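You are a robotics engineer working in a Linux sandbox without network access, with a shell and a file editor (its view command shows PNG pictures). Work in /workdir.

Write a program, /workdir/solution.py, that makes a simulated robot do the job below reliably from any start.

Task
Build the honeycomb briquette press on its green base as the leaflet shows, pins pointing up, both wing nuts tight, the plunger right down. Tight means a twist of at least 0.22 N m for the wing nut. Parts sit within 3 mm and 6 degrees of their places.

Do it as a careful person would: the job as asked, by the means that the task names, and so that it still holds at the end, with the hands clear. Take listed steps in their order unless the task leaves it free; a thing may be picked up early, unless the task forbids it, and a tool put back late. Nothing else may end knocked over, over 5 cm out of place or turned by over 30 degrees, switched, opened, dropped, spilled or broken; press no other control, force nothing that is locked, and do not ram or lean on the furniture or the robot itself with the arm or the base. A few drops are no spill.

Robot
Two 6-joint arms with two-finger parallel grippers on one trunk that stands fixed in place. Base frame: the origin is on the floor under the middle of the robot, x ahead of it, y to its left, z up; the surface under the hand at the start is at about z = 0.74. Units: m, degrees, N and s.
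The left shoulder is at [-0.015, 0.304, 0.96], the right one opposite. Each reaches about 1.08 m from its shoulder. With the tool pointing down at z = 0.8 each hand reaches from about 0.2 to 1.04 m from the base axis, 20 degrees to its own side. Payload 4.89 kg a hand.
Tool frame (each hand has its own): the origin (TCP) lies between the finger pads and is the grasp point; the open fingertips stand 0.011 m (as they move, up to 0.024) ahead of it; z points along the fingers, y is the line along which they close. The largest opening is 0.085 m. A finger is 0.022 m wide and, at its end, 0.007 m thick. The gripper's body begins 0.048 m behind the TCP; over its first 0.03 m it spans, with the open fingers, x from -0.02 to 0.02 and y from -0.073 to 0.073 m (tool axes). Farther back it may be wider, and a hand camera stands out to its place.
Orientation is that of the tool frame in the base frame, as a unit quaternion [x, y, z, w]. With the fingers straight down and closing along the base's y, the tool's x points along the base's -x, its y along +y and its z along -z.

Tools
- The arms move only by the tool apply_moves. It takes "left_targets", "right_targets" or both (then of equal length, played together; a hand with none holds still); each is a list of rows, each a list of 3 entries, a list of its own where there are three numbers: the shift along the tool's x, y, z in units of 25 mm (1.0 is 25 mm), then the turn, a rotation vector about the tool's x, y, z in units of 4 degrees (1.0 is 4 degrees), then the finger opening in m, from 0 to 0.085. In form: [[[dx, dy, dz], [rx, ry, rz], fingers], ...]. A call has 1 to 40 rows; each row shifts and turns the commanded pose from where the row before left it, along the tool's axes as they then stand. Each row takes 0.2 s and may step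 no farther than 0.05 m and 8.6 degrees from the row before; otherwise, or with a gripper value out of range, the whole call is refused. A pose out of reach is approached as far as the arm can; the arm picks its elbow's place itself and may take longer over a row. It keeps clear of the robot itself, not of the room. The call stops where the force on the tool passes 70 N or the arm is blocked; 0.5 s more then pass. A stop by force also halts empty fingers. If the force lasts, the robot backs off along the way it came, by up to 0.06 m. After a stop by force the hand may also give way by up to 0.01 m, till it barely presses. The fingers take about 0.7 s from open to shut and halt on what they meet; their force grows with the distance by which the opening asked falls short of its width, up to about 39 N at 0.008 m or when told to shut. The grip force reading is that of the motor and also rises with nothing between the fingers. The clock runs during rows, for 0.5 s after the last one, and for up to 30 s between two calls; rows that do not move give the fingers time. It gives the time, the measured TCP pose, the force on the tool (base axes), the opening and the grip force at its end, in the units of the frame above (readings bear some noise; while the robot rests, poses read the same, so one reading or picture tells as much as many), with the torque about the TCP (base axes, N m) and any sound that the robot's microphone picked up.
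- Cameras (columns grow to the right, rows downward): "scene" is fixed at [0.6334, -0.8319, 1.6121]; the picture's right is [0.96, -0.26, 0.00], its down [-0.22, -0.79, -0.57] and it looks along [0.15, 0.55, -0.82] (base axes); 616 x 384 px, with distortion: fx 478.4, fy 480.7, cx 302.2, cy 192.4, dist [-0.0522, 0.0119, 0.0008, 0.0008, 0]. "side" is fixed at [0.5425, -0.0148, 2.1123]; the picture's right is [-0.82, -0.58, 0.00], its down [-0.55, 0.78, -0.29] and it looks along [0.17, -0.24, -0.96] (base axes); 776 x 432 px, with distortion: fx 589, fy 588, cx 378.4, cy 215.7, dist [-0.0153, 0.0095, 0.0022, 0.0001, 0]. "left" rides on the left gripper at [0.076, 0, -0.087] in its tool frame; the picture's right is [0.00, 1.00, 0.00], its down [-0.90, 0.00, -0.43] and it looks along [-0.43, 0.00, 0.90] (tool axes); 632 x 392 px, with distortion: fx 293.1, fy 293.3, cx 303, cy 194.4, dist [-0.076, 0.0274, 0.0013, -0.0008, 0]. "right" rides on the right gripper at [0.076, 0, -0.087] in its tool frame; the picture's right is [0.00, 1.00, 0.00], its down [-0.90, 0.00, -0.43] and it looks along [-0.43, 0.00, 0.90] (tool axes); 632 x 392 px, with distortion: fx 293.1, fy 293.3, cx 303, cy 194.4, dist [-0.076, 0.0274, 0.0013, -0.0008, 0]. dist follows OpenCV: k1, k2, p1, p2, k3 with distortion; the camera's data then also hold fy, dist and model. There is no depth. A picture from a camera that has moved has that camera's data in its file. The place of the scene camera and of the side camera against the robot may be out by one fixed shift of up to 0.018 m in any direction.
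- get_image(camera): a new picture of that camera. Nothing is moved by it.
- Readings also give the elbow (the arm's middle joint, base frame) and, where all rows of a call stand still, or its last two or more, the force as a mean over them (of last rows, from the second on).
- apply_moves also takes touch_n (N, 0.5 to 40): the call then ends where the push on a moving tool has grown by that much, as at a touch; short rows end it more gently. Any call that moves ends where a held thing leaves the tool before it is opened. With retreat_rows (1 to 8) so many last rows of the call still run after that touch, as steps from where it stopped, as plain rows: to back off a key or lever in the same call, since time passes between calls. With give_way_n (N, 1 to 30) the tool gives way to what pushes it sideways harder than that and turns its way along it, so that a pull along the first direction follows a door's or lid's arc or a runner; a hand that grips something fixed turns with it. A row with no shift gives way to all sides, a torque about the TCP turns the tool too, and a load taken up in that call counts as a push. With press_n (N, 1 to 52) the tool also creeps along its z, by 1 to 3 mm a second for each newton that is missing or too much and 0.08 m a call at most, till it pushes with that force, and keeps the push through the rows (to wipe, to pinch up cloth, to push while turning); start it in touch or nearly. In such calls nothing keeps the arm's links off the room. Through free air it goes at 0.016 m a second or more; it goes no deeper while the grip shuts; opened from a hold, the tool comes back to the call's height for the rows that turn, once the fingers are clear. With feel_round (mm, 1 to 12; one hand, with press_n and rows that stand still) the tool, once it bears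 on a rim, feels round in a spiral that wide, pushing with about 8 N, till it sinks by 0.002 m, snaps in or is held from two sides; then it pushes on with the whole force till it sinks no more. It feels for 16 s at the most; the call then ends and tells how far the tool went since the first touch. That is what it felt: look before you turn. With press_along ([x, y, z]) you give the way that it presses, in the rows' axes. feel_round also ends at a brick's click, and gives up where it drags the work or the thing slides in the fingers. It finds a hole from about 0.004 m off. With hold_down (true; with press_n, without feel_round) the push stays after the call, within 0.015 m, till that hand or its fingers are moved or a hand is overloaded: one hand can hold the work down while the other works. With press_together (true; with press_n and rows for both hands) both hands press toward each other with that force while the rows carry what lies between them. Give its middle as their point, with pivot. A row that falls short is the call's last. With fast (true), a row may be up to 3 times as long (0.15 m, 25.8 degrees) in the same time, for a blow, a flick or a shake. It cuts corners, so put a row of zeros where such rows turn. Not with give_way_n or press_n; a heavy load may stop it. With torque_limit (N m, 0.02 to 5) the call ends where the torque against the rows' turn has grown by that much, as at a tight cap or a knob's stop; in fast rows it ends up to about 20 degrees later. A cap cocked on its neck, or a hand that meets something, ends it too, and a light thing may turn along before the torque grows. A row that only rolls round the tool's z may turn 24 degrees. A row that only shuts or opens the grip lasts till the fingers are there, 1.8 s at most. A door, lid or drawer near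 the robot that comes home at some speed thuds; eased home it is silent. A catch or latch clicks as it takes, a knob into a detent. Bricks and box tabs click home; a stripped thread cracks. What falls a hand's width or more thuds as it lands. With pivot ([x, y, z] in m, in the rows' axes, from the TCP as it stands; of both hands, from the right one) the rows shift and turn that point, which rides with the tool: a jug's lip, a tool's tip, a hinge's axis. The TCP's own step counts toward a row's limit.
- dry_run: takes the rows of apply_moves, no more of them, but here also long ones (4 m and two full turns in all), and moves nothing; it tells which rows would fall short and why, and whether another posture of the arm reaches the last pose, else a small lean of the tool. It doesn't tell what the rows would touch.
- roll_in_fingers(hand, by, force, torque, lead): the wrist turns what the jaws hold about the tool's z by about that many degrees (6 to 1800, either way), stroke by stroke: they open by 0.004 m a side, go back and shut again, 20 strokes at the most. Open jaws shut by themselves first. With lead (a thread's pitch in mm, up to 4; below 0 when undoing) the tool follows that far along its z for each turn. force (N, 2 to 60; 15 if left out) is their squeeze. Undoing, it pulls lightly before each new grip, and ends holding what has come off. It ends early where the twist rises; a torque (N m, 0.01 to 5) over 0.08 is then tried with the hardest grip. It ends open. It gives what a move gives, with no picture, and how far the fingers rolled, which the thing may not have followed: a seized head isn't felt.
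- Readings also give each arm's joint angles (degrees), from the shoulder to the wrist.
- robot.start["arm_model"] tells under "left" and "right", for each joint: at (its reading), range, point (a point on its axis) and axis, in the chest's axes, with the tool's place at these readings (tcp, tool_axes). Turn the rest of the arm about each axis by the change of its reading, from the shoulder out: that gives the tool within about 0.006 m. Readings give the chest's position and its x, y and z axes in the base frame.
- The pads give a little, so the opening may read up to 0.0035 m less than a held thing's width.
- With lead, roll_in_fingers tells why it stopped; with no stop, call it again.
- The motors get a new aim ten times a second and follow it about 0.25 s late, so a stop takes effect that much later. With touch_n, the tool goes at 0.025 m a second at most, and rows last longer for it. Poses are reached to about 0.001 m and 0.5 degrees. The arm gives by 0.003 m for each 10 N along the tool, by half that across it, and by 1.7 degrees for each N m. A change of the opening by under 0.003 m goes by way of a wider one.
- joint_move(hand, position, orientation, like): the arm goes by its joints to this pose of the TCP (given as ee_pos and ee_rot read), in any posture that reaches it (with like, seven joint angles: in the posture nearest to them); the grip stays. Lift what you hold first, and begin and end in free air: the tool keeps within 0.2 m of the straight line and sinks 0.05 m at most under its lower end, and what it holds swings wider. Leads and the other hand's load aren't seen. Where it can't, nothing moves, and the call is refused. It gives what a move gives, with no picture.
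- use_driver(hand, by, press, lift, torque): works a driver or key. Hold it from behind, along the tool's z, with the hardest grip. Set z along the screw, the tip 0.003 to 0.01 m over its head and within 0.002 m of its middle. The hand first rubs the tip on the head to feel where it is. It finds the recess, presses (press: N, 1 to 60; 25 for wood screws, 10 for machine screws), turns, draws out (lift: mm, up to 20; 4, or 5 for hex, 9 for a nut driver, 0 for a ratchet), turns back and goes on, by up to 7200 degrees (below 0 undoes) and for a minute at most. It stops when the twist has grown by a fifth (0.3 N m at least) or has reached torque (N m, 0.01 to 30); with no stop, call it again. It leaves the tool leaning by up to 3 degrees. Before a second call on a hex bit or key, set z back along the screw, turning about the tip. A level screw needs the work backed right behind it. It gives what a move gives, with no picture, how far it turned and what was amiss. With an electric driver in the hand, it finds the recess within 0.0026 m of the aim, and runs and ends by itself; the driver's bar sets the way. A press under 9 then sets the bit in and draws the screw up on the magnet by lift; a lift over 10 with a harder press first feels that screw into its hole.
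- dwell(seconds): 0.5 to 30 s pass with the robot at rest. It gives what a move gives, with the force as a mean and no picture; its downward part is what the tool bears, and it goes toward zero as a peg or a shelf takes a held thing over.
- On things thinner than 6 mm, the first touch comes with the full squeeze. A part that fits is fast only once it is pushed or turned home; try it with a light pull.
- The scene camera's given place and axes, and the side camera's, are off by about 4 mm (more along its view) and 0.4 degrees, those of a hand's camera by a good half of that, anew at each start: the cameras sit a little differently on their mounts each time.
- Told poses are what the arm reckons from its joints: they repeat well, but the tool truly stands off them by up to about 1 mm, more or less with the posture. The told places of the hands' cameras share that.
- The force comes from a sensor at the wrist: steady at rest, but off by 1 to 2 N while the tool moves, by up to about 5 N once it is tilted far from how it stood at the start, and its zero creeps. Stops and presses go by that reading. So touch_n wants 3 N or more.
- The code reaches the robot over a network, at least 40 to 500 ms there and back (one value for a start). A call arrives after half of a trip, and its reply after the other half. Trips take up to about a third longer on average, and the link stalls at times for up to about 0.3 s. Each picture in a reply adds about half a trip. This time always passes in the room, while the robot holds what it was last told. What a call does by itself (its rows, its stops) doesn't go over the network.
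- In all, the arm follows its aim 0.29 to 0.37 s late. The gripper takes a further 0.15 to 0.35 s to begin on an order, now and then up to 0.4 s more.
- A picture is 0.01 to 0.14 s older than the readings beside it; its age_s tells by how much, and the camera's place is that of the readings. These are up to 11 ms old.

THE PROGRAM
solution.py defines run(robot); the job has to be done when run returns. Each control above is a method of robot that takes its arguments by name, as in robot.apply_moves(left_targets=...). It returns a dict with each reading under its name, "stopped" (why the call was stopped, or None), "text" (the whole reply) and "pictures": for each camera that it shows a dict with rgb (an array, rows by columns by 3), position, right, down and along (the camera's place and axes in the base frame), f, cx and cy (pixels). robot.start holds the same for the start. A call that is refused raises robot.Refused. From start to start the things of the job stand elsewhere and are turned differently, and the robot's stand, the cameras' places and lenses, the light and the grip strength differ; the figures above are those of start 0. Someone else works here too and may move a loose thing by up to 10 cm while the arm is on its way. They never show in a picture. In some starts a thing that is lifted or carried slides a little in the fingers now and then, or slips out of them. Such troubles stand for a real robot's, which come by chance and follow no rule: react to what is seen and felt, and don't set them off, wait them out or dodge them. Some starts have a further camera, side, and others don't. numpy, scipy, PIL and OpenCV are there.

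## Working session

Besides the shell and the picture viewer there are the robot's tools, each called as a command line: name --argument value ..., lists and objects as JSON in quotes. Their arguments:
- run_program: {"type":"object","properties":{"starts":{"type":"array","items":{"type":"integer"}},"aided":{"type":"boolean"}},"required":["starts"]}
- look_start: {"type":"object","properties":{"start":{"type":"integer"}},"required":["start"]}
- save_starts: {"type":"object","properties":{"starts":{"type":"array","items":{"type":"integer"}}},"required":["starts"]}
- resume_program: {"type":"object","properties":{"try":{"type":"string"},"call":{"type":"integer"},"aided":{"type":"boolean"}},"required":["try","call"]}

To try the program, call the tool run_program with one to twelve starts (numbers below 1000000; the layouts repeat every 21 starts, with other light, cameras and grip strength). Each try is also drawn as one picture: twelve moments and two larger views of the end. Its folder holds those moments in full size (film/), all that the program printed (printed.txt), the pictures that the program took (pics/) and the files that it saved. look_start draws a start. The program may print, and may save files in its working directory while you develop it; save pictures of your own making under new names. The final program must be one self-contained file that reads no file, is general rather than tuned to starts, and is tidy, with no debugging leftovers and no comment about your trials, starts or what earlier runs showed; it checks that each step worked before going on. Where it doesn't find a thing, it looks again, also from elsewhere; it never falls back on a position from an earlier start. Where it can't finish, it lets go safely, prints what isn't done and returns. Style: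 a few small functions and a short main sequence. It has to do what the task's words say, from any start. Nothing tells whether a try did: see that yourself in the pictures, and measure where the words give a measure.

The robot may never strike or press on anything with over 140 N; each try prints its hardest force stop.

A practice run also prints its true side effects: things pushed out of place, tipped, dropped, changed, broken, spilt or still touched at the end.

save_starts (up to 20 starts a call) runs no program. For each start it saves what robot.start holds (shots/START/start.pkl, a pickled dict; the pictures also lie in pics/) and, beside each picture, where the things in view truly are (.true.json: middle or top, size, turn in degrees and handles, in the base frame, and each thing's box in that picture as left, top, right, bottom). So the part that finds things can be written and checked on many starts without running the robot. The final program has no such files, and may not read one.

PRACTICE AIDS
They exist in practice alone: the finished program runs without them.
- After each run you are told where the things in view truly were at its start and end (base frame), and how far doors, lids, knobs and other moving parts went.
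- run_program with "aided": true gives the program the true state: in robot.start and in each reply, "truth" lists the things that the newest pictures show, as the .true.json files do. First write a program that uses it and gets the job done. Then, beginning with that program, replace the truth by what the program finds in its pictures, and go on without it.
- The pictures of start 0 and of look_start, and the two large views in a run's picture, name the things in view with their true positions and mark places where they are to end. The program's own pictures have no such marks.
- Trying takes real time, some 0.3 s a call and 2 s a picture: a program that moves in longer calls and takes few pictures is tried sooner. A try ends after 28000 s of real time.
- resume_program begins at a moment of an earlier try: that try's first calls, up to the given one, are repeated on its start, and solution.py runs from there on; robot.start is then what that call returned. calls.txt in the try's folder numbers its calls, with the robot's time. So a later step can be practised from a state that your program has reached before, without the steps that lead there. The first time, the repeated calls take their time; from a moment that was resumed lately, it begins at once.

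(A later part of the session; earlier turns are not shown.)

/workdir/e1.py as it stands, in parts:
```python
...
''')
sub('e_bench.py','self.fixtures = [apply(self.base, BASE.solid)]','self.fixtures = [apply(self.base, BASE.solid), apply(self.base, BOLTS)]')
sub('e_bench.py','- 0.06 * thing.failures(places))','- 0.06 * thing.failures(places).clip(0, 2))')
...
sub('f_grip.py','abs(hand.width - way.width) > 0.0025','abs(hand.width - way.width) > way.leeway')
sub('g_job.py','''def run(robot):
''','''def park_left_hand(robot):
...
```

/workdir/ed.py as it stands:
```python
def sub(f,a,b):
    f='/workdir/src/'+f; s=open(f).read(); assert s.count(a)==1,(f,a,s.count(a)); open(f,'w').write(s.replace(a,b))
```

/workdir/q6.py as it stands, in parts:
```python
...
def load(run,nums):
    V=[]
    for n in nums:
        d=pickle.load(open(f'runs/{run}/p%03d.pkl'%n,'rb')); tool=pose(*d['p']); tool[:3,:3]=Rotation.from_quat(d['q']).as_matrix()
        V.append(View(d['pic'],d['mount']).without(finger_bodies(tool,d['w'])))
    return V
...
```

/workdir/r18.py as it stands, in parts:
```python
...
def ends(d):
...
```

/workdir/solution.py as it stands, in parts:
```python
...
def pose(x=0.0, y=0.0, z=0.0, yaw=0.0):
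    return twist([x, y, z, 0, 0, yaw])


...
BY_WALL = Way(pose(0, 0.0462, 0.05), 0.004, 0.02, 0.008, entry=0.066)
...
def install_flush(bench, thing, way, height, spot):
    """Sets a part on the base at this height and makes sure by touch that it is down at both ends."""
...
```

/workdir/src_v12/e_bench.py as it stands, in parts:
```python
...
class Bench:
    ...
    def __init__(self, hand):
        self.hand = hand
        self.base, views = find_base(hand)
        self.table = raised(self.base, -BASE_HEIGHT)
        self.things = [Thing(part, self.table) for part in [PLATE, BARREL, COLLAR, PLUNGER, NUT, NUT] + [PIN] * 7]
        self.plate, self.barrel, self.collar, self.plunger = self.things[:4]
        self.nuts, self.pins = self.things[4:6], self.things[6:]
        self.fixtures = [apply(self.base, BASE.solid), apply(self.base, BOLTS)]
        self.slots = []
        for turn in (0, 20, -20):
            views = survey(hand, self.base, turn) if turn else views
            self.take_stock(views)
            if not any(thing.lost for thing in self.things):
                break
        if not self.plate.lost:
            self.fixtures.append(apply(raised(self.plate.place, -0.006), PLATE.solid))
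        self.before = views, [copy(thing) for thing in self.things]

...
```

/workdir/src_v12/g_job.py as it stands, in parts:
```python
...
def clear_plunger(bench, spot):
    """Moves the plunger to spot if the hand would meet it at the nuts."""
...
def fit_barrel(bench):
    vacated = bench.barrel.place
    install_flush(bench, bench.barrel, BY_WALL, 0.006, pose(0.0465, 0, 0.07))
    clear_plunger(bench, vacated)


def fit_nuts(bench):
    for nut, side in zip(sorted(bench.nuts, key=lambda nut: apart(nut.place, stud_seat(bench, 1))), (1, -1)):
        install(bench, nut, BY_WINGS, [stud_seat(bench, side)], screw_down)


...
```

```bash
cd /workdir; for s in 68 64; do echo "== $s"; grep -E "^(take|TROUBLE|spot.*->|shove|free seat|====|relook)" runs/037_start$s/log.txt | sed -E 's/ +/ /g' | cut -c1-170 | head -24; done; grep -B7 -m3 "TROUBLE" runs/037_start68/log.txt | cut -c1-200 | tail -18
```

```text
== 68
take wing nut [ 0.9218 -0.3636 0.7405 0. 0. 10.8105] margin -0.0057 lean 25 way [ 0. 0. 0.009 19.6067 -19.6067 88.4402]
relook wing nut [0.6235] [0.2 0.2 0.0 | 0.0 0.0 -2.0]
TROUBLE wing nut the hand met something
==== fetch
spot wing nut [0.51 0.51 0.22 0.2 ] 0.45 [ 0.9223 -0.3636 0.7403 -0.147 -1.8453 10.9862] tilt 2 -> [ 0.9218 -0.3635 0.7405 0. 0. 11.037 ]
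take wing nut [ 0.9218 -0.3635 0.7405 0. 0. 11.037 ] margin -0.0014 lean 0 way [0. 0. 0.0165 0. 0. 0. ]
relook wing nut [0.5166] [0.1 -0.0 0.0 | 0.0 0.0 0.0]
TROUBLE wing nut the hand met something
spot wing nut [0.45 0.45 0.16 0.13] 0.4 [ 0.9225 -0.3637 0.7398 3.3123 -0.1831 -169.1042] tilt 2 -> [ 0.9219 -0.3636 0.7405 0. 0. 10.4262]
spot wing nut [0.52 0.52 0.27 0.2 ] 0.46 [ 0.9221 -0.3634 0.7404 1.7224 0.9356 -169.317 ] tilt 1 -> [ 0.9218 -0.3636 0.7405 0. 0. 10.5895]
take wing nut [ 0.9218 -0.3636 0.7405 0. 0. 10.5895] margin -0.0014 lean 0 way [0. 0. 0.0165 0. 0. 0. ]
relook wing nut [0.5118] [-0.0 -0.3 0.0 | 0.0 0.0 0.2]
TROUBLE wing nut the hand met something
spot wing nut [0.45 0.45 0.16 0.15] 0.39 [ 0.9224 -0.3635 0.7402 2.7879 -0.1991 -169.0998] tilt 2 -> [ 0.9219 -0.3635 0.7405 0. 0. 10.5924]
spot wing nut [0.51 0.51 0.29 0.19] 0.46 [ 0.9221 -0.3634 0.7401 1.9904 1.2099 -169.3469] tilt 2 -> [ 0.9218 -0.3636 0.7405 0. 0. 10.6841]
take wing nut [ 0.9218 -0.3636 0.7405 0. 0. 10.6841] margin -0.0014 lean 0 way [0. 0. 0.0165 0. 0. 0. ]
relook wing nut [0.5307] [-0.1 -0.2 0.0 | 0.0 0.0 0.3]
TROUBLE wing nut the hand met something
spot wing nut [0.45 0.45 0.16 0.14] 0.38 [ 0.9223 -0.3636 0.7407 -0.3195 -1.7815 11.2086] tilt 2 -> [ 0.9219 -0.3635 0.7405 0. 0. 10.9037]
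spot wing nut [0.51 0.51 0.27 0.19] 0.46 [ 0.9222 -0.3635 0.7404 2.354 0.3015 -169.2511] tilt 2 -> [ 0.9219 -0.3636 0.7405 0. 0. 10.6726]
take wing nut [ 0.9219 -0.3636 0.7405 0. 0. 10.6726] margin -0.0014 lean 0 way [0. 0. 0.0165 0. 0. 0. ]
relook wing nut [0.5403] [-0.1 -0.3 0.0 | 0.0 0.0 -0.2]
TROUBLE wing nut the hand met something
spot wing nut [0.45 0.45 0.17 0.14] 0.4 [ 0.9225 -0.3636 0.7403 2.9733 -0.1588 -169.0388] tilt 2 -> [ 0.922 -0.3636 0.7405 0. 0. 10.5021]
== 64
take wing nut [ 0.9476 -0.3326 0.7402 0. 0. 36.2503] margin -0.0107 lean 25 way [ 0. 0. 0.006 0. -25. 0. ]
relook wing nut [0.3647] [0.6 0.2 0.0 | 0.0 0.0 0.9]
TROUBLE wing nut the hand met something
==== fetch
spot wing nut [0.48 0.48 0.26 0.19] 0.42 [ 0.948 -0.3327 0.7402 2.471 -0.9772 -143.25 ] tilt 2 -> [ 0.9476 -0.3325 0.7402 0. 0. 36.5592]
take wing nut [ 0.9476 -0.3325 0.7402 0. 0. 36.5592] margin -0.0014 lean 0 way [0. 0. 0.0165 0. 0. 0. ]
relook wing nut [0.5366] [0.3 0.4 -0.0 | 0.0 0.0 0.3]
TROUBLE wing nut the hand met something
spot wing nut [0.43 0.42 0.2 0.14] 0.35 [ 0.9483 -0.3326 0.7397 3.0404 -0.8586 -143.2732] tilt 2 -> [ 0.9477 -0.3326 0.7402 0. 0. 36.3862]
spot wing nut [0.46 0.46 0.23 0.18] 0.43 [ 0.9479 -0.3323 0.7401 2.0703 0.066 -143.0595] tilt 2 -> [ 0.9475 -0.3324 0.7402 0. 0. 37.0015]
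spot wing nut [0.46 0.46 0.21 0.21] 0.44 [ 0.9479 -0.3324 0.7399 1.7232 -0.4023 -143.7603] tilt 1 -> [ 0.9476 -0.3324 0.7402 0. 0. 36.2924]
take wing nut [ 0.9475 -0.3324 0.7402 0. 0. 37.0015] margin -0.0014 lean 0 way [0. 0. 0.0165 0. 0. 0. ]
relook wing nut [0.5421] [0.7 0.1 0.0 | 0.0 0.0 -0.5]
TROUBLE wing nut the hand met something
spot wing nut [0.42 0.42 0.2 0.13] 0.36 [ 0.948 -0.3326 0.7397 2.0471 -0.573 -143.2503] tilt 2 -> [ 0.9476 -0.3325 0.7402 0. 0. 36.6423]
spot wing nut [0.47 0.47 0.23 0.19] 0.43 [ 0.9479 -0.3323 0.7398 1.8206 -0.1778 -142.9378] tilt 1 -> [ 0.9476 -0.3323 0.7402 0. 0. 37.2197]
spot wing nut [0.47 0.47 0.22 0.21] 0.45 [ 0.948 -0.3324 0.7399 1.909 -0.4376 -143.8067] tilt 1 -> [ 0.9476 -0.3324 0.7402 0. 0. 36.1684]
take wing nut [ 0.9476 -0.3324 0.7402 0. 0. 36.1684] margin -0.0014 lean 0 way [0. 0. 0.0165 0. 0. 0. ]
relook wing nut [0.4938] [1.0 0.1 0.0 | 0.0 0.0 0.1]
TROUBLE wing nut the hand met something
spot wing nut [0.43 0.43 0.2 0.13] 0.35 [ 0.9483 -0.3327 0.7396 2.7647 -0.9016 -143.3922] tilt 2 -> [ 0.9476 -0.3326 0.7402 0. 0. 36.403 ]
spot wing nut [0.47 0.47 0.22 0.2 ] 0.44 [ 0.9478 -0.3323 0.7401 1.8729 -0.3301 -143.0556] tilt 1 -> [ 0.9475 -0.3324 0.7402 0. 0. 37.126 ]
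spot wing nut [0.47 0.47 0.24 0.18] 0.44 [ 0.9479 -0.3324 0.74 1.9235 -0.3354 -143.8076] tilt 1 -> [ 0.9475 -0.3324 0.7402 0. 0. 36.0829]
take wing nut [ 0.9475 -0.3324 0.7402 0. 0. 36.0829] margin -0.0014 lean 0 way [0. 0. 0.0165 0. 0. 0. ]
--
  #44 apply 13  t160.6 [0.9212, -0.3637, 0.8232] F [-0.7, 0.8, 0.5] T [-0.12, -0.09, 0.01] w 0.0139 0.2 q6 -16.2 
  #45 apply 2  t161.8 [0.9213, -0.3637, 0.8199] F [-0.3, 1.4, 0.5] T [-0.21, -0.02, 0.0] w 0.0139 0.0 q6 -16.2 
  #46 apply 2  t162.9 [0.9216, -0.3637, 0.815] F [0.1, -0.1, -0.8] T [0.02, 0.0, 0.03] w 0.0139 0.1 q6 -16.2 
  #47 apply 2  t164.1 [0.9217, -0.3636, 0.8109] F [0.3, 0.3, -0.4] T [-0.06, 0.06, 0.0] w 0.0139 0.1 q6 -16.2 
  #48 picture
relook wing nut [0.5166] [0.1 -0.0 0.0 | 0.0 0.0 0.0]
  #49 apply 9 {'touch_n': 8} t166.7 [0.9217, -0.3634, 0.7865] F [0.6, 1.1, 0.7] T [-0.14, 0.08, 0.0] w 0.0139 0.0 q6 -16.2 stopped in row 9 (right hand): TOUCH
TROUBLE wing nut the hand met something
--
  #84 apply 15  t288.4 [0.9215, -0.3636, 0.8228] F [-0.2, 1.0, 0.5] T [-0.15, -0.01, 0.03] w 0.0139 0.2 q6 -15.9 
  #85 apply 2  t289.6 [0.9217, -0.3638, 0.8185] F [0.2, -0.1, -1.0] T [0.02, 0.04, 0.0] w 0.0139 0.1 q6 -15.9 
  #86 apply 2  t290.7 [0.9215, -0.3637, 0.8148] F [0.2, 0.8, -0.3] T [-0.12, 0.04, 0.02] w 0.0139 0.0 q6 -15.9 
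  #87 apply 2  t291.9 [0.9215, -0.3638, 0.8107] F [1.4, 1.0, 0.9] T [-0.16, 0.21, 0.0] w 0.0139 0.0 q6 -15.9 
  #88 picture
relook wing nut [0.5118] [-0.0 -0.3 0.0 | 0.0 0.0 0.2]
  #89 apply 9 {'touch_n': 8} t294.6 [0.9214, -0.3635, 0.7865] F [0.3, -0.1, 1.1] T [0.01, -0.01, 0.0] w 0.0139 0.1 q6 -15.9 stopped in row 9 (right hand): TOUCH
TROUBLE wing nut the hand met something
```

```bash
cd /workdir && for s in 73 66 76; do echo "== $s"; sed -n '/==== fetch/,$p' runs/037_start$s/log.txt | grep -E "^(take|TROUBLE|spot.*->|shove|free seat|====|relook|placed|lowered)" | sed -E 's/ +/ /g' | cut -c1-170 | head -14; done; grep -m3 -E "^take wing" runs/034_start64/log.txt | sed -E 's/ +/ /g'
```

```text
== 73
==== fetch
spot wing nut [0.61 0.41 0.34 0.31] 0.58 [ 1.0032 -0.4229 0.7398 -1.5002 -0.1894 114.2862] tilt 1 -> [ 1.0031 -0.4227 0.7399 0. 0. -66.9621]
free seat 0.006 [ 0.969 -0.4162 0.7399 0. 0. -51.9502]
take wing nut [ 1.0031 -0.4227 0.7399 0. 0. -66.9621] margin 0.0150 lean 25 way [ -0. 0. 0.006 21.118 -18.6961 95.2572]
relook wing nut [0.5615] [0.0 0.4 0.0 | 0.0 0.0 -0.5]
lowered [-0.3 0.3 -0.1 | -0.1 0.0 0.1] [0.2 1.1 2. ] [-0.14 0.13 -0.04]
placed wing nut [0.5779] [-0.5 0.7 0.1 | 0.6 0.6 -0.2]
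spot wing nut [0.65 0.44 0.34 0.32] 0.6 [ 0.9691 -0.4156 0.7391 -1.615 0.2853 129.778 ] tilt 1 -> [ 0.9685 -0.4152 0.7399 0. 0. -50.7108]
take wing nut [ 0.9685 -0.4152 0.7399 0. 0. -50.7108] margin 0.0037 lean 0 way [0. 0. 0.0165 0. 0. 0. ]
relook wing nut [0.5567] [0.2 -0.2 -0.0 | 0.0 0.0 -0.6]
lowered [0.3 -1.0 -0.3 | -0.1 0.0 0.2] [0.8 0.1 0.7] [-0.01 0.09 0. ]
placed wing nut [0.5725] [-0.8 0.2 -0.3 | -0.1 0.9 0.5]
== 66
==== fetch
spot wing nut [0.62 0.39 0.35 0.35] 0.57 [ 0.9985 -0.4266 0.7381 -2.1207 -0.3939 -166.7306] tilt 1 -> [ 0.9984 -0.4263 0.739 0. 0. 13.3793]
free seat 0.006 [ 0.9533 -0.4311 0.739 0. 0. 74.8025]
take wing nut [ 0.9984 -0.4263 0.739 -0. -0. -166.6207] margin 0.0005 lean 0 way [0.021 0. 0.016 0. 0. 0. ]
relook wing nut [0.5397] [-0.8 -0.4 0.0 | 0.0 0.0 0.2]
lowered [-0.2 -0.4 -0.0 | 0.2 0.3 0.0] [-0.3 -0.1 1.4] [-0.03 -0.02 0. ]
placed wing nut [0.5446] [-0.1 0.0 -0.8 | -0.0 -0.3 0.7]
take wing nut [ 0.9533 -0.4311 0.739 -0. -0. -105.1975] margin 0.0088 lean 0 way [0. 0. 0.0165 0. 0. 0. ]
relook wing nut [0.5498] [0.9 -0.1 0.0 | 0.0 0.0 -0.8]
lowered [-0.0 -0.3 0.0 | 0.1 0.1 -0.1] [ 0.1 -0.3 0.4] [ 0. -0.02 0. ]
placed wing nut [0.5252] [-0.1 -0.1 0.1 | -0.5 0.3 -0.7]
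== 76
==== fetch
spot wing nut [0.61 0.41 0.35 0.32] 0.58 [ 1.0014 -0.4171 0.7406 -1.291 -0.1451 120.2532] tilt 1 -> [ 1.0012 -0.4168 0.7408 0. 0. -61.4587]
free seat 0.006 [ 0.9692 -0.4169 0.7408 0. 0. -46.4158]
take wing nut [ 1.0012 -0.4168 0.7408 0. 0. -61.4587] margin 0.0150 lean 25 way [ -0. 0. 0.006 19.9235 -19.4226 89.869 ]
relook wing nut [0.6204] [0.1 0.6 0.0 | 0.0 0.0 -0.3]
lowered [-0.1 0.1 0.2 | -0.1 0.2 0.2] [-0.3 -0.1 1.3] [-0.03 -0.04 0. ]
placed wing nut [0.6386] [0.2 0.6 -0.9 | 0.7 0.0 0.1]
spot wing nut [0.65 0.39 0.32 0.3 ] 0.58 [ 0.9695 -0.418 0.7402 -2.1971 0.4715 135.4646] tilt 2 -> [ 0.9689 -0.4177 0.7408 0. 0. -44.7529]
take wing nut [ 0.9689 -0.4177 0.7408 0. 0. -44.7529] margin 0.0035 lean 0 way [0. 0. 0.0165 0. 0. 0. ]
relook wing nut [0.572] [0.1 -0.0 -0.0 | 0.0 0.0 -0.3]
TROUBLE wing nut it slipped out of the fingers
spot wing nut [0.64 0.64 0.3 0.27] 0.57 [ 0.939 -0.4077 0.7402 -0.7163 -0.2061 157.0793] tilt 1 -> [ 0.9387 -0.4076 0.7408 0. 0. -22.6907]
take wing nut [ 0.9387 -0.4076 0.7408 0. 0. -22.6907] margin 0.0136 lean 0 way [0. 0. 0.0165 0. 0. 0. ]
relook wing nut [0.5972] [0.4 0.1 0.0 | 0.0 0.0 -0.8]
take wing nut [ 0.9475 -0.3326 0.74 0. 0. 36.5678] margin 0.0012 lean 0 way [ 0. -0.007 0.0155 0. 0. -90. ]
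take wing nut [ 0.9465 -0.3812 0.74 0. 0. 14.9494] margin 0.0108 lean 0 way [0. 0. 0.0165 0. 0. 0. ]
take wing nut [ 0.8898 -0.4091 0.74 0. 0. 121.1858] margin 0.0053 lean 0 way [0. 0. 0.0165 0. 0. 0. ]
```

```bash
cd /workdir && python3 - <<'E'
from ed import sub
sub('g_job.py','''    vacated = bench.barrel.place
    install_flush(bench, bench.barrel, BY_WALL, 0.006, pose(0.0465, 0, 0.07))
    clear_plunger(bench, vacated)
''','''    bench.vacated = bench.barrel.place
    install_flush(bench, bench.barrel, BY_WALL, 0.006, pose(0.0465, 0, 0.07))
''')
sub('g_job.py','''def fit_nuts(bench):
''','''def fit_nuts(bench):
    clear_plunger(bench, bench.vacated)
''')
sub('e_bench.py','''        self.slots = []
''','''        self.slots = []         # where the pins stand in their block
        self.vacated = None     # the place on the table that the barrel has left free
''')
E
./final.sh && diff solution_v12.py solution.py; awk 'length>120{print FILENAME": "FNR}' solution.py; cp -r src src_v13; cp solution.py solution_v13.py; python3 -c "import solution"
```

```text
791c791,792
<         self.slots = []
---
>         self.slots = []         # where the pins stand in their block
>         self.vacated = None     # the place on the table that the barrel has left free
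1231c1232
<     """Grasps from above on whatever of the thing comes between the fingers."""
---
>     """Grasps from above on whatever of the thing comes between the fingers; leaning ones if it lies far out."""
1233,1234c1234,1238
<     for yaw, side, depth in product(ROUND, (-0.007, 0, 0.007), (0.004, 0.007)):
<         tips = pose(*middle, yaw) @ pose(side, 0, -depth)
---
>     offsets = [pose(side, 0, -depth) for side, depth in product((-0.007, 0, 0.007), (0.004, 0.007))]
>     if np.linalg.norm(wrist(pose(*middle) @ DOWN)[0]) > REACH - 0.005:
>         offsets = [twist([0, 0, body[:, 2].min() + 0.006 - middle[2], 0, lean, 0]) for lean in (-25, 25)]
>     for yaw, offset in product(ROUND, offsets):
>         tips = pose(*middle, yaw) @ offset
1450c1454
<     vacated = bench.barrel.place
---
>     bench.vacated = bench.barrel.place
1452d1455
<     clear_plunger(bench, vacated)
1455a1459
>     clear_plunger(bench, bench.vacated)
```

run_program --starts '[73,78,79,80,81,82,83,84,85,86,87,88]'

```text
start 73: the program ran to its end; ended at 969 s after 386 calls; force stops 0; side effects: none; picture: runs/038_start73/film.png
truly, at the start (base frame, m): lifting plate middle [0.872, -0.188, 0.757], turned -40.0 degrees; core pin middle [0.723, -0.169, 0.789], turned -134.0 degrees; core pin middle [0.7, -0.192, 0.789], turned -134.0 degrees; core pin middle [0.678, -0.215, 0.789], turned -134.0 degrees; core pin middle [0.656, -0.238, 0.789], turned -134.0 degrees; core pin middle [0.634, -0.261, 0.789], turned -134.0 degrees; core pin middle [0.612, -0.284, 0.789], turned -134.0 degrees; core pin middle [0.59, -0.307, 0.789], turned -134.0 degrees; red press barrel middle [0.609, -0.462, 0.775], turned -46.0 degrees; yellow filling collar middle [1.043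, -0.326, 0.757], turned -100.0 degrees; black plunger middle [0.759, -0.586, 0.811], turned -113.0 degrees; wing nut middle [0.902, -0.427, 0.752], turned -127.0 degrees; wing nut middle [0.88, -0.487, 0.752], turned -152.0 degrees; red geared roller middle [0.409, -0.523, 0.769], turned -45.0 degrees; white geared roller middle [0.472, -0.57, 0.769], turned 135.0 degrees; roller cradle middle [0.441, -0.546, 0.746], turned -135.0 degrees
truly, at the end (base frame, m): lifting plate middle [0.813, -0.374, 0.765], turned 45.0 degrees; core pin middle [0.806, -0.347, 0.791], turned 103.0 degrees; core pin middle [0.813, -0.374, 0.791], turned 164.0 degrees; core pin middle [0.821, -0.401, 0.791], turned 105.0 degrees; core pin middle [0.84, -0.382, 0.791], turned 165.0 degrees; core pin middle [0.834, -0.355, 0.791], turned -75.0 degrees; core pin middle [0.793, -0.394, 0.791], turned -76.0 degrees; core pin middle [0.786, -0.367, 0.791], turned 74.0 degrees; red press barrel middle [0.813, -0.375, 0.803], turned 45.0 degrees; yellow filling collar middle [0.813, -0.374, 0.845], turned 173.0 degrees; black plunger middle [0.814, -0.374, 0.839], turned -135.0 degrees; wing nut middle [0.876, -0.312, 0.785], turned 20.0 degrees; wing nut middle [0.751, -0.437, 0.785], turned -170.0 degrees; plate rest middle [0.872, -0.188, 0.747], turned -130.0 degrees; pin block middle [0.656, -0.238, 0.752], turned -134.0 degrees; press leaflet middle [1.046, -0.607, 0.873], turned -135.0 degrees

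start 78: the program ran to its end; ended at 1033 s after 417 calls; force stops 0; side effects: none; picture: runs/038_start78/film.png
truly, at the start (base frame, m): lifting plate middle [0.882, -0.173, 0.757], turned -44.0 degrees; core pin middle [0.793, -0.229, 0.789], turned -159.0 degrees; core pin middle [0.763, -0.241, 0.789], turned -159.0 degrees; core pin middle [0.733, -0.253, 0.789], turned -159.0 degrees; core pin middle [0.703, -0.264, 0.789], turned -159.0 degrees; core pin middle [0.674, -0.276, 0.789], turned -159.0 degrees; core pin middle [0.644, -0.288, 0.789], turned -159.0 degrees; core pin middle [0.614, -0.299, 0.789], turned -159.0 degrees; red press barrel middle [0.568, -0.454, 0.775], turned -48.0 degrees; yellow filling collar middle [1.009, -0.32, 0.757], turned -54.0 degrees; black plunger middle [0.751, -0.545, 0.811], turned -90.0 degrees; wing nut middle [0.916, -0.386, 0.752], turned 37.0 degrees; wing nut middle [0.907, -0.473, 0.752], turned -18.0 degrees; yellow guard plate middle [0.545, -0.608, 0.781], turned -135.0 degrees; white geared roller middle [0.472, -0.57, 0.769], turned 135.0 degrees; yellow guard plate middle [0.58, -0.643, 0.781], turned -135.0 degrees
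truly, at the end (base frame, m): lifting plate middle [0.813, -0.374, 0.765], turned -135.0 degrees; core pin middle [0.793, -0.394, 0.791], turned 89.0 degrees; core pin middle [0.82, -0.401, 0.791], turned 104.0 degrees; core pin middle [0.84, -0.381, 0.791], turned 164.0 degrees; core pin middle [0.833, -0.354, 0.791], turned 104.0 degrees; core pin middle [0.813, -0.374, 0.791], turned 164.0 degrees; core pin middle [0.786, -0.367, 0.791], turned 105.0 degrees; core pin middle [0.806, -0.347, 0.791], turned 44.0 degrees; red press barrel middle [0.814, -0.374, 0.803], turned 45.0 degrees; yellow filling collar middle [0.813, -0.373, 0.845], turned -173.0 degrees; black plunger middle [0.813, -0.374, 0.839], turned -135.0 degrees; wing nut middle [0.876, -0.312, 0.785], turned -164.0 degrees; wing nut middle [0.751, -0.437, 0.785], turned 12.0 degrees; pin block middle [0.703, -0.264, 0.752], turned -159.0 degrees; press leaflet middle [1.044, -0.577, 0.873], turned -140.0 degrees; plate rest middle [0.882, -0.173, 0.747], turned -134.0 degrees

start 79: the program ran to its end; ended at 1221 s after 450 calls; force stops 0; side effects: none; picture: runs/038_start79/film.png
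truly, at the start (base frame, m): lifting plate middle [0.911, -0.118, 0.757], turned -41.0 degrees; core pin middle [0.806, -0.158, 0.789], turned -138.0 degrees; core pin middle [0.782, -0.179, 0.789], turned -138.0 degrees; core pin middle [0.758, -0.201, 0.789], turned -138.0 degrees; core pin middle [0.735, -0.222, 0.789], turned -138.0 degrees; core pin middle [0.711, -0.243, 0.789], turned -138.0 degrees; core pin middle [0.687, -0.265, 0.789], turned -138.0 degrees; core pin middle [0.663, -0.286, 0.789], turned -138.0 degrees; red press barrel middle [0.647, -0.44, 0.775], turned -32.0 degrees; yellow filling collar middle [1.049, -0.28, 0.757], turned -150.0 degrees; black plunger middle [0.801, -0.573, 0.811], turned -19.0 degrees; wing nut middle [0.93, -0.356, 0.752], turned -98.0 degrees; wing nut middle [0.952, -0.401, 0.752], turned -145.0 degrees; red geared roller middle [0.445, -0.488, 0.769], turned -45.0 degrees; white geared roller middle [0.507, -0.535, 0.769], turned 135.0 degrees; roller cradle middle [0.476, -0.511, 0.746], turned -135.0 degrees
truly, at the end (base frame, m): lifting plate middle [0.848, -0.34, 0.765], turned -135.0 degrees; core pin middle [0.822, -0.332, 0.791], turned 40.0 degrees; core pin middle [0.868, -0.32, 0.791], turned 107.0 degrees; core pin middle [0.876, -0.347, 0.791], turned 167.0 degrees; core pin middle [0.856, -0.366, 0.791], turned 100.0 degrees; core pin middle [0.829, -0.359, 0.791], turned -13.0 degrees; core pin middle [0.849, -0.339, 0.791], turned -5.0 degrees; core pin middle [0.841, -0.312, 0.791], turned 61.0 degrees; red press barrel middle [0.849, -0.339, 0.803], turned 45.0 degrees; yellow filling collar middle [0.849, -0.339, 0.845], turned 89.0 degrees; black plunger middle [0.849, -0.339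, 0.839], turned 45.0 degrees; wing nut middle [0.786, -0.401, 0.785], turned -164.0 degrees; wing nut middle [0.911, -0.277, 0.785], turned -163.0 degrees; pin block middle [0.735, -0.222, 0.752], turned -138.0 degrees; press leaflet middle [1.051, -0.603, 0.873], turned -136.0 degrees; plate rest middle [0.911, -0.119, 0.747], turned -131.0 degrees
lifting plate: the hand did not get to its goal

start 80: the program ran to its end; ended at 989 s after 410 calls; force stops 0; side effects: none; picture: runs/038_start80/film.png
truly, at the start (base frame, m): lifting plate middle [0.88, -0.163, 0.757], turned -39.0 degrees; core pin middle [0.79, -0.233, 0.789], turned -160.0 degrees; core pin middle [0.76, -0.244, 0.789], turned -160.0 degrees; core pin middle [0.73, -0.256, 0.789], turned -160.0 degrees; core pin middle [0.7, -0.267, 0.789], turned -160.0 degrees; core pin middle [0.67, -0.278, 0.789], turned -160.0 degrees; core pin middle [0.64, -0.289, 0.789], turned -160.0 degrees; core pin middle [0.61, -0.3, 0.789], turned -160.0 degrees; red press barrel middle [0.586, -0.451, 0.775], turned -34.0 degrees; yellow filling collar middle [1.007, -0.341, 0.757], turned -169.0 degrees; black plunger middle [0.757, -0.589, 0.811], turned -175.0 degrees; wing nut middle [0.87, -0.455, 0.752], turned 42.0 degrees; wing nut middle [0.82, -0.495, 0.752], turned 178.0 degrees; red geared roller middle [0.409, -0.523, 0.769], turned -45.0 degrees; white geared roller middle [0.472, -0.57, 0.769], turned 135.0 degrees; roller cradle middle [0.441, -0.546, 0.746], turned -135.0 degrees
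truly, at the end (base frame, m): lifting plate middle [0.814, -0.375, 0.765], turned 45.0 degrees; core pin middle [0.82, -0.401, 0.791], turned 30.0 degrees; core pin middle [0.841, -0.382, 0.791], turned 175.0 degrees; core pin middle [0.833, -0.355, 0.791], turned 104.0 degrees; core pin middle [0.793, -0.395, 0.791], turned 165.0 degrees; core pin middle [0.814, -0.374, 0.791], turned 164.0 degrees; core pin middle [0.806, -0.348, 0.791], turned 179.0 degrees; core pin middle [0.786, -0.367, 0.791], turned -15.0 degrees; red press barrel middle [0.814, -0.375, 0.803], turned 45.0 degrees; yellow filling collar middle [0.813, -0.374, 0.845], turned 73.0 degrees; black plunger middle [0.813, -0.375, 0.839], turned -135.0 degrees; wing nut middle [0.876, -0.312, 0.785], turned -162.0 degrees; wing nut middle [0.751, -0.437, 0.785], turned -170.0 degrees; pin block middle [0.7, -0.267, 0.752], turned -160.0 degrees; press leaflet middle [1.069, -0.595, 0.873], turned -135.0 degrees; plate rest middle [0.88, -0.163, 0.747], turned -129.0 degrees
pin: it slid in the fingers

start 81: the program ran to its end; ended at 975 s after 397 calls; force stops 0; side effects: none; picture: runs/038_start81/film.png
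truly, at the start (base frame, m): lifting plate middle [0.918, -0.187, 0.757], turned -42.0 degrees; core pin middle [0.735, -0.173, 0.789], turned -130.0 degrees; core pin middle [0.714, -0.198, 0.789], turned -130.0 degrees; core pin middle [0.694, -0.222, 0.789], turned -130.0 degrees; core pin middle [0.673, -0.247, 0.789], turned -130.0 degrees; core pin middle [0.653, -0.271, 0.789], turned -130.0 degrees; core pin middle [0.632, -0.296, 0.789], turned -130.0 degrees; core pin middle [0.612, -0.321, 0.789], turned -130.0 degrees; red press barrel middle [0.621, -0.48, 0.775], turned 131.0 degrees; yellow filling collar middle [1.036, -0.335, 0.757], turned -133.0 degrees; black plunger middle [0.796, -0.587, 0.811], turned 34.0 degrees; wing nut middle [0.903, -0.423, 0.752], turned 80.0 degrees; wing nut middle [0.811, -0.481, 0.752], turned 168.0 degrees; yellow guard plate middle [0.545, -0.608, 0.781], turned -135.0 degrees; white geared roller middle [0.472, -0.57, 0.769], turned 135.0 degrees; yellow guard plate middle [0.58, -0.643, 0.781], turned -135.0 degrees
truly, at the end (base frame, m): lifting plate middle [0.813, -0.374, 0.765], turned -135.0 degrees; core pin middle [0.786, -0.367, 0.791], turned 58.0 degrees; core pin middle [0.813, -0.374, 0.791], turned 164.0 degrees; core pin middle [0.833, -0.355, 0.791], turned 105.0 degrees; core pin middle [0.84, -0.382, 0.791], turned 165.0 degrees; core pin middle [0.821, -0.401, 0.791], turned 104.0 degrees; core pin middle [0.794, -0.394, 0.791], turned -22.0 degrees; core pin middle [0.806, -0.347, 0.791], turned 66.0 degrees; red press barrel middle [0.813, -0.374, 0.803], turned -135.0 degrees; yellow filling collar middle [0.813, -0.374, 0.845], turned 123.0 degrees; black plunger middle [0.813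, -0.374, 0.839], turned 45.0 degrees; wing nut middle [0.876, -0.312, 0.785], turned 15.0 degrees; wing nut middle [0.751, -0.437, 0.785], turned 11.0 degrees; pin block middle [0.673, -0.247, 0.752], turned -130.0 degrees; press leaflet middle [1.067, -0.569, 0.873], turned -138.0 degrees; plate rest middle [0.918, -0.187, 0.747], turned -132.0 degrees

start 82: the program ran to its end; ended at 978 s after 381 calls; force stops 0; side effects: none; picture: runs/038_start82/film.png
truly, at the start (base frame, m): lifting plate middle [0.891, -0.157, 0.757], turned -47.0 degrees; core pin middle [0.737, -0.166, 0.789], turned -129.0 degrees; core pin middle [0.716, -0.19, 0.789], turned -129.0 degrees; core pin middle [0.696, -0.215, 0.789], turned -129.0 degrees; core pin middle [0.676, -0.24, 0.789], turned -129.0 degrees; core pin middle [0.656, -0.265, 0.789], turned -129.0 degrees; core pin middle [0.635, -0.289, 0.789], turned -129.0 degrees; core pin middle [0.615, -0.314, 0.789], turned -129.0 degrees; red press barrel middle [0.578, -0.45, 0.775], turned -46.0 degrees; yellow filling collar middle [1.048, -0.346, 0.757], turned -128.0 degrees; black plunger middle [0.748, -0.598, 0.811], turned 69.0 degrees; wing nut middle [0.866, -0.456, 0.752], turned 17.0 degrees; wing nut middle [0.969, -0.438, 0.752], turned 3.0 degrees; yellow guard plate middle [0.545, -0.608, 0.781], turned -135.0 degrees; yellow guard plate middle [0.58, -0.643, 0.781], turned -135.0 degrees; white geared roller middle [0.472, -0.57, 0.769], turned 135.0 degrees
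truly, at the end (base frame, m): lifting plate middle [0.813, -0.375, 0.765], turned 45.0 degrees; core pin middle [0.787, -0.367, 0.791], turned 59.0 degrees; core pin middle [0.806, -0.347, 0.791], turned 165.0 degrees; core pin middle [0.793, -0.394, 0.791], turned 165.0 degrees; core pin middle [0.821, -0.402, 0.791], turned 106.0 degrees; core pin middle [0.84, -0.382, 0.791], turned 165.0 degrees; core pin middle [0.833, -0.354, 0.791], turned -75.0 degrees; core pin middle [0.813, -0.374, 0.791], turned 75.0 degrees; red press barrel middle [0.813, -0.375, 0.803], turned 45.0 degrees; yellow filling collar middle [0.813, -0.374, 0.845], turned 141.0 degrees; black plunger middle [0.813, -0.375, 0.839], turned 45.0 degrees; wing nut middle [0.876, -0.312, 0.785], turned -163.0 degrees; wing nut middle [0.751, -0.437, 0.785], turned 8.0 degrees; pin block middle [0.676, -0.24, 0.752], turned -129.0 degrees; press leaflet middle [1.029, -0.633, 0.873], turned -134.0 degrees; plate rest middle [0.891, -0.157, 0.747], turned -137.0 degrees

start 83: the program ran to its end; ended at 1178 s after 465 calls; force stops 0; side effects: none; picture: runs/038_start83/film.png
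truly, at the start (base frame, m): lifting plate middle [0.874, -0.163, 0.757], turned -38.0 degrees; core pin middle [0.769, -0.21, 0.789], turned -146.0 degrees; core pin middle [0.743, -0.228, 0.789], turned -146.0 degrees; core pin middle [0.716, -0.247, 0.789], turned -146.0 degrees; core pin middle [0.69, -0.265, 0.789], turned -146.0 degrees; core pin middle [0.663, -0.283, 0.789], turned -146.0 degrees; core pin middle [0.637, -0.301, 0.789], turned -146.0 degrees; core pin middle [0.611, -0.319, 0.789], turned -146.0 degrees; red press barrel middle [0.589, -0.456, 0.775], turned -56.0 degrees; yellow filling collar middle [1.011, -0.337, 0.757], turned -118.0 degrees; black plunger middle [0.815, -0.583, 0.811], turned -40.0 degrees; wing nut middle [0.926, -0.421, 0.752], turned 176.0 degrees; wing nut middle [0.879, -0.494, 0.752], turned 153.0 degrees; red geared roller middle [0.409, -0.523, 0.769], turned -45.0 degrees; white geared roller middle [0.472, -0.57, 0.769], turned 135.0 degrees; yellow guard plate middle [0.545, -0.608, 0.781], turned -135.0 degrees
truly, at the end (base frame, m): lifting plate middle [0.814, -0.374, 0.765], turned 45.0 degrees; core pin middle [0.793, -0.394, 0.791], turned 105.0 degrees; core pin middle [0.821, -0.401, 0.791], turned 105.0 degrees; core pin middle [0.84, -0.382, 0.791], turned 165.0 degrees; core pin middle [0.833, -0.354, 0.791], turned 106.0 degrees; core pin middle [0.813, -0.374, 0.791], turned -15.0 degrees; core pin middle [0.807, -0.347, 0.791], turned -14.0 degrees; core pin middle [0.787, -0.367, 0.791], turned 0.0 degrees; red press barrel middle [0.813, -0.375, 0.803], turned 45.0 degrees; yellow filling collar middle [0.813, -0.374, 0.845], turned 122.0 degrees; black plunger middle [0.812, -0.374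, 0.839], turned 45.0 degrees; wing nut middle [0.876, -0.312, 0.785], turned -161.0 degrees; wing nut middle [0.751, -0.437, 0.785], turned -172.0 degrees; pin block middle [0.69, -0.265, 0.752], turned -146.0 degrees; press leaflet middle [0.994, -0.643, 0.873], turned -136.0 degrees; plate rest middle [0.874, -0.163, 0.747], turned -128.0 degrees
wing nut: it is no longer there
wing nut: it slipped out of the fingers

start 84: the program ran to its end; ended at 1116 s after 415 calls; force stops 0; side effects: none; picture: runs/038_start84/film.png
truly, at the start (base frame, m): lifting plate middle [0.904, -0.194, 0.757], turned -49.0 degrees; core pin middle [0.737, -0.202, 0.789], turned -121.0 degrees; core pin middle [0.72, -0.23, 0.789], turned -121.0 degrees; core pin middle [0.704, -0.258, 0.789], turned -121.0 degrees; core pin middle [0.688, -0.285, 0.789], turned -121.0 degrees; core pin middle [0.672, -0.313, 0.789], turned -121.0 degrees; core pin middle [0.655, -0.34, 0.789], turned -121.0 degrees; core pin middle [0.639, -0.368, 0.789], turned -121.0 degrees; red press barrel middle [0.568, -0.453, 0.775], turned -41.0 degrees; yellow filling collar middle [1.022, -0.346, 0.757], turned -137.0 degrees; black plunger middle [0.756, -0.549, 0.811], turned -155.0 degrees; wing nut middle [0.887, -0.553, 0.752], turned -119.0 degrees; wing nut middle [0.832, -0.473, 0.752], turned -66.0 degrees; red geared roller middle [0.409, -0.523, 0.769], turned -45.0 degrees; white geared roller middle [0.472, -0.57, 0.769], turned 135.0 degrees; yellow guard plate middle [0.545, -0.608, 0.781], turned -135.0 degrees
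truly, at the end (base frame, m): lifting plate middle [0.814, -0.374, 0.765], turned 45.0 degrees; core pin middle [0.787, -0.367, 0.791], turned 120.0 degrees; core pin middle [0.794, -0.395, 0.791], turned 104.0 degrees; core pin middle [0.834, -0.355, 0.791], turned 105.0 degrees; core pin middle [0.84, -0.381, 0.791], turned 165.0 degrees; core pin middle [0.821, -0.401, 0.791], turned -15.0 degrees; core pin middle [0.813, -0.374, 0.791], turned -76.0 degrees; core pin middle [0.807, -0.347, 0.791], turned 16.0 degrees; red press barrel middle [0.814, -0.374, 0.803], turned 45.0 degrees; yellow filling collar middle [0.813, -0.374, 0.845], turned 118.0 degrees; black plunger middle [0.814, -0.374, 0.839], turned -135.0 degrees; wing nut middle [0.751, -0.437, 0.785], turned 7.0 degrees; wing nut middle [0.876, -0.312, 0.785], turned 15.0 degrees; pin block middle [0.688, -0.285, 0.752], turned -121.0 degrees; plate rest middle [0.904, -0.194, 0.747], turned -139.0 degrees; press leaflet middle [1.063, -0.581, 0.873], turned -133.0 degrees
wing nut: it slipped out of the fingers

start 85: the program ran to its end; ended at 1255 s after 438 calls; force stops 0; side effects: none; picture: runs/038_start85/film.png
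truly, at the start (base frame, m): lifting plate middle [0.929, -0.121, 0.757], turned -45.0 degrees; core pin middle [0.8, -0.166, 0.789], turned -141.0 degrees; core pin middle [0.776, -0.186, 0.789], turned -141.0 degrees; core pin middle [0.751, -0.206, 0.789], turned -141.0 degrees; core pin middle [0.726, -0.226, 0.789], turned -141.0 degrees; core pin middle [0.701, -0.246, 0.789], turned -141.0 degrees; core pin middle [0.676, -0.266, 0.789], turned -141.0 degrees; core pin middle [0.651, -0.286, 0.789], turned -141.0 degrees; red press barrel middle [0.625, -0.407, 0.775], turned -42.0 degrees; yellow filling collar middle [1.072, -0.266, 0.757], turned 135.0 degrees; black plunger middle [0.801, -0.549, 0.811], turned 152.0 degrees; wing nut middle [0.891, -0.409, 0.752], turned -60.0 degrees; wing nut middle [0.949, -0.333, 0.752], turned -143.0 degrees; yellow guard plate middle [0.58, -0.573, 0.781], turned -135.0 degrees; yellow guard plate middle [0.615, -0.608, 0.781], turned -135.0 degrees; white geared roller middle [0.507, -0.535, 0.769], turned 135.0 degrees
truly, at the end (base frame, m): lifting plate middle [0.848, -0.339, 0.765], turned -135.0 degrees; core pin middle [0.848, -0.339, 0.791], turned 105.0 degrees; core pin middle [0.868, -0.319, 0.791], turned -11.0 degrees; core pin middle [0.875, -0.346, 0.791], turned 164.0 degrees; core pin middle [0.856, -0.366, 0.791], turned 103.0 degrees; core pin middle [0.829, -0.359, 0.791], turned -16.0 degrees; core pin middle [0.841, -0.312, 0.791], turned -16.0 degrees; core pin middle [0.821, -0.331, 0.791], turned -1.0 degrees; red press barrel middle [0.849, -0.339, 0.803], turned 45.0 degrees; yellow filling collar middle [0.849, -0.339, 0.845], turned 31.0 degrees; black plunger middle [0.849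, -0.34, 0.839], turned -135.0 degrees; wing nut middle [0.786, -0.401, 0.785], turned -165.0 degrees; wing nut middle [0.911, -0.277, 0.785], turned -164.0 degrees; pin block middle [0.726, -0.226, 0.752], turned -141.0 degrees; press leaflet middle [1.032, -0.585, 0.873], turned -133.0 degrees; plate rest middle [0.929, -0.121, 0.747], turned -135.0 degrees
lifting plate: it slipped out of the fingers
pin: it slipped out of the fingers

start 86: the program ran to its end; ended at 1039 s after 380 calls; force stops 0; side effects: none; picture: runs/038_start86/film.png
truly, at the start (base frame, m): lifting plate middle [0.872, -0.166, 0.757], turned -48.0 degrees; core pin middle [0.724, -0.183, 0.789], turned -102.0 degrees; core pin middle [0.717, -0.214, 0.789], turned -102.0 degrees; core pin middle [0.711, -0.246, 0.789], turned -102.0 degrees; core pin middle [0.704, -0.277, 0.789], turned -102.0 degrees; core pin middle [0.697, -0.308, 0.789], turned -102.0 degrees; core pin middle [0.69, -0.34, 0.789], turned -102.0 degrees; core pin middle [0.683, -0.371, 0.789], turned -102.0 degrees; red press barrel middle [0.607, -0.458, 0.775], turned -50.0 degrees; yellow filling collar middle [1.015, -0.328, 0.757], turned 43.0 degrees; black plunger middle [0.712, -0.594, 0.811], turned 133.0 degrees; wing nut middle [0.89, -0.43, 0.752], turned -132.0 degrees; wing nut middle [0.937, -0.442, 0.752], turned -107.0 degrees; red geared roller middle [0.409, -0.523, 0.769], turned -45.0 degrees; white geared roller middle [0.472, -0.57, 0.769], turned 135.0 degrees; roller cradle middle [0.441, -0.546, 0.746], turned -135.0 degrees
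truly, at the end (base frame, m): lifting plate middle [0.814, -0.374, 0.765], turned 45.0 degrees; core pin middle [0.786, -0.367, 0.791], turned 135.0 degrees; core pin middle [0.806, -0.348, 0.791], turned 164.0 degrees; core pin middle [0.813, -0.374, 0.791], turned 164.0 degrees; core pin middle [0.794, -0.394, 0.791], turned 164.0 degrees; core pin middle [0.833, -0.355, 0.791], turned 104.0 degrees; core pin middle [0.841, -0.382, 0.791], turned 164.0 degrees; core pin middle [0.821, -0.401, 0.791], turned -30.0 degrees; red press barrel middle [0.814, -0.375, 0.803], turned 45.0 degrees; yellow filling collar middle [0.814, -0.374, 0.845], turned -78.0 degrees; black plunger middle [0.814, -0.374, 0.839], turned -135.0 degrees; wing nut middle [0.876, -0.312, 0.785], turned -160.0 degrees; wing nut middle [0.751, -0.437, 0.785], turned 10.0 degrees; pin block middle [0.704, -0.277, 0.752], turned -102.0 degrees; press leaflet middle [1.035, -0.615, 0.873], turned -137.0 degrees; plate rest middle [0.872, -0.166, 0.747], turned -138.0 degrees

start 87: the program ran to its end; ended at 984 s after 383 calls; force stops 0; side effects: none; picture: runs/038_start87/film.png
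truly, at the start (base frame, m): lifting plate middle [0.889, -0.197, 0.757], turned -44.0 degrees; core pin middle [0.742, -0.182, 0.789], turned -129.0 degrees; core pin middle [0.722, -0.207, 0.789], turned -129.0 degrees; core pin middle [0.702, -0.232, 0.789], turned -129.0 degrees; core pin middle [0.681, -0.257, 0.789], turned -129.0 degrees; core pin middle [0.661, -0.282, 0.789], turned -129.0 degrees; core pin middle [0.641, -0.307, 0.789], turned -129.0 degrees; core pin middle [0.621, -0.331, 0.789], turned -129.0 degrees; red press barrel middle [0.628, -0.49, 0.775], turned -57.0 degrees; yellow filling collar middle [1.019, -0.331, 0.757], turned -134.0 degrees; black plunger middle [0.793, -0.61, 0.811], turned 23.0 degrees; wing nut middle [0.899, -0.498, 0.752], turned -18.0 degrees; wing nut middle [0.883, -0.427, 0.752], turned -127.0 degrees; red geared roller middle [0.409, -0.523, 0.769], turned -45.0 degrees; white geared roller middle [0.472, -0.57, 0.769], turned 135.0 degrees; roller cradle middle [0.441, -0.546, 0.746], turned -135.0 degrees
truly, at the end (base frame, m): lifting plate middle [0.813, -0.375, 0.765], turned 45.0 degrees; core pin middle [0.786, -0.368, 0.791], turned 59.0 degrees; core pin middle [0.813, -0.374, 0.791], turned 165.0 degrees; core pin middle [0.833, -0.355, 0.791], turned 105.0 degrees; core pin middle [0.84, -0.381, 0.791], turned 165.0 degrees; core pin middle [0.82, -0.401, 0.791], turned 105.0 degrees; core pin middle [0.793, -0.394, 0.791], turned -14.0 degrees; core pin middle [0.806, -0.348, 0.791], turned 90.0 degrees; red press barrel middle [0.814, -0.375, 0.803], turned 45.0 degrees; yellow filling collar middle [0.813, -0.375, 0.845], turned 122.0 degrees; black plunger middle [0.814, -0.374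, 0.839], turned 45.0 degrees; wing nut middle [0.751, -0.437, 0.785], turned 9.0 degrees; wing nut middle [0.876, -0.312, 0.785], turned 14.0 degrees; pin block middle [0.682, -0.257, 0.752], turned -129.0 degrees; plate rest middle [0.889, -0.197, 0.747], turned -134.0 degrees; press leaflet middle [1.046, -0.607, 0.873], turned -135.0 degrees

start 88: the program ran to its end; ended at 917 s after 363 calls; force stops 0; side effects: none; picture: runs/038_start88/film.png
truly, at the start (base frame, m): lifting plate middle [0.887, -0.198, 0.757], turned -40.0 degrees; core pin middle [0.767, -0.219, 0.789], turned -138.0 degrees; core pin middle [0.743, -0.24, 0.789], turned -138.0 degrees; core pin middle [0.72, -0.262, 0.789], turned -138.0 degrees; core pin middle [0.696, -0.283, 0.789], turned -138.0 degrees; core pin middle [0.672, -0.304, 0.789], turned -138.0 degrees; core pin middle [0.648, -0.326, 0.789], turned -138.0 degrees; core pin middle [0.624, -0.347, 0.789], turned -138.0 degrees; red press barrel middle [0.602, -0.477, 0.775], turned -48.0 degrees; yellow filling collar middle [1.014, -0.342, 0.757], turned 46.0 degrees; black plunger middle [0.785, -0.557, 0.811], turned -138.0 degrees; wing nut middle [0.932, -0.445, 0.752], turned -22.0 degrees; wing nut middle [0.863, -0.487, 0.752], turned -68.0 degrees; red geared roller middle [0.409, -0.523, 0.769], turned -45.0 degrees; white geared roller middle [0.472, -0.57, 0.769], turned 135.0 degrees; roller cradle middle [0.441, -0.546, 0.746], turned -135.0 degrees
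truly, at the end (base frame, m): lifting plate middle [0.814, -0.375, 0.765], turned 45.0 degrees; core pin middle [0.794, -0.395, 0.791], turned 105.0 degrees; core pin middle [0.833, -0.355, 0.791], turned 105.0 degrees; core pin middle [0.84, -0.382, 0.791], turned 165.0 degrees; core pin middle [0.821, -0.401, 0.791], turned -15.0 degrees; core pin middle [0.813, -0.375, 0.791], turned -75.0 degrees; core pin middle [0.806, -0.347, 0.791], turned -14.0 degrees; core pin middle [0.786, -0.367, 0.791], turned 15.0 degrees; red press barrel middle [0.813, -0.374, 0.803], turned 45.0 degrees; yellow filling collar middle [0.813, -0.375, 0.845], turned -75.0 degrees; black plunger middle [0.813, -0.374, 0.839], turned -135.0 degrees; wing nut middle [0.876, -0.312, 0.785], turned 16.0 degrees; wing nut middle [0.751, -0.437, 0.785], turned 13.0 degrees; pin block middle [0.696, -0.283, 0.752], turned -138.0 degrees; plate rest middle [0.887, -0.198, 0.747], turned -130.0 degrees; press leaflet middle [1.026, -0.616, 0.873], turned -136.0 degrees
```

```bash
cd /workdir && cmp solution.py solution_v13.py && cmp solution.py runs/038_start88/solution.py && python3 - <<'E'
import glob,json,cv2,numpy as np
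ims=[]
for s in [73]+list(range(78,89)):
    d=f'runs/038_start{s}'
    b={79:(0.849,-0.339),85:(0.849,-0.339)}.get(s,(0.813,-0.374))
    fs=sorted(glob.glob(d+'/pics/*_right.png'))
    # last picture taken while placing the collar: shows the pins' upper ends inside the barrel
    f=fs[-4]; j=json.load(open(f[:-4]+'.json')); im=cv2.imread(f)
    R=np.array([j['right'],j['down'],j['along']]); p=R@(np.array([*b,0.83])-j['position'])
    u=np.array([j['cx'],j['cy']])+j['f']*p[:2]/p[2]; r=int(j['f']*0.055/p[2])
    c=cv2.getRectSubPix(im,(2*r,2*r),tuple(map(float,u))); c=cv2.resize(c,(320,320),interpolation=cv2.INTER_CUBIC)
    c=(255*(c/255.)**0.65).astype(np.uint8); cv2.putText(c,str(s),(5,22),0,0.8,(255,255,255),2); ims.append(c)
cv2.imwrite('v/ends.png',np.vstack([np.hstack(ims[k:k+4]) for k in (0,4,8)]))
E
sed -n 1,75p runs/038_start79/calls.txt | awk '{printf "%s:%s%s ", $1, $2, ($4=="get_image"?"P":"")} END{print ""}'
```

```text
1:10.0 2:14.8 3:15.1P 4:19.6 5:19.9P 6:22.8 7:23.1P 8:27.6 9:28.0P 10:32.5 11:32.8P 12:37.3 13:37.6P 14:40.5 15:40.8P 16:45.3 17:45.6P 18:55.8 19:58.8 20:95.7 21:97.0 22:98.3 23:99.6 24:99.9P 25:102.8 26:104.5 27:106.4 28:114.0 29:114.4P 30:116.1 31:117.8 32:123.6 33:125.2 34:127.3 35:127.7P 36:133.4 37:134.7 38:136.0 39:137.3 40:137.6P 41:140.5 42:142.8 43:144.7 44:148.9 45:149.2P 46:151.6 47:153.3 48:161.1 49:165.8 50:167.5 51:169.6 52:169.9P 53:175.4 54:175.7P 55:180.2 56:180.5P 57:183.4 58:183.7P 59:188.2 60:188.5P 61:193.0 62:193.3P 63:197.8 64:198.1P 65:201.0 66:201.3P 67:205.8 68:206.2P 69:238.5 70:239.8 71:241.1 72:242.4 73:242.7P 74:245.6 75:247.5 
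```

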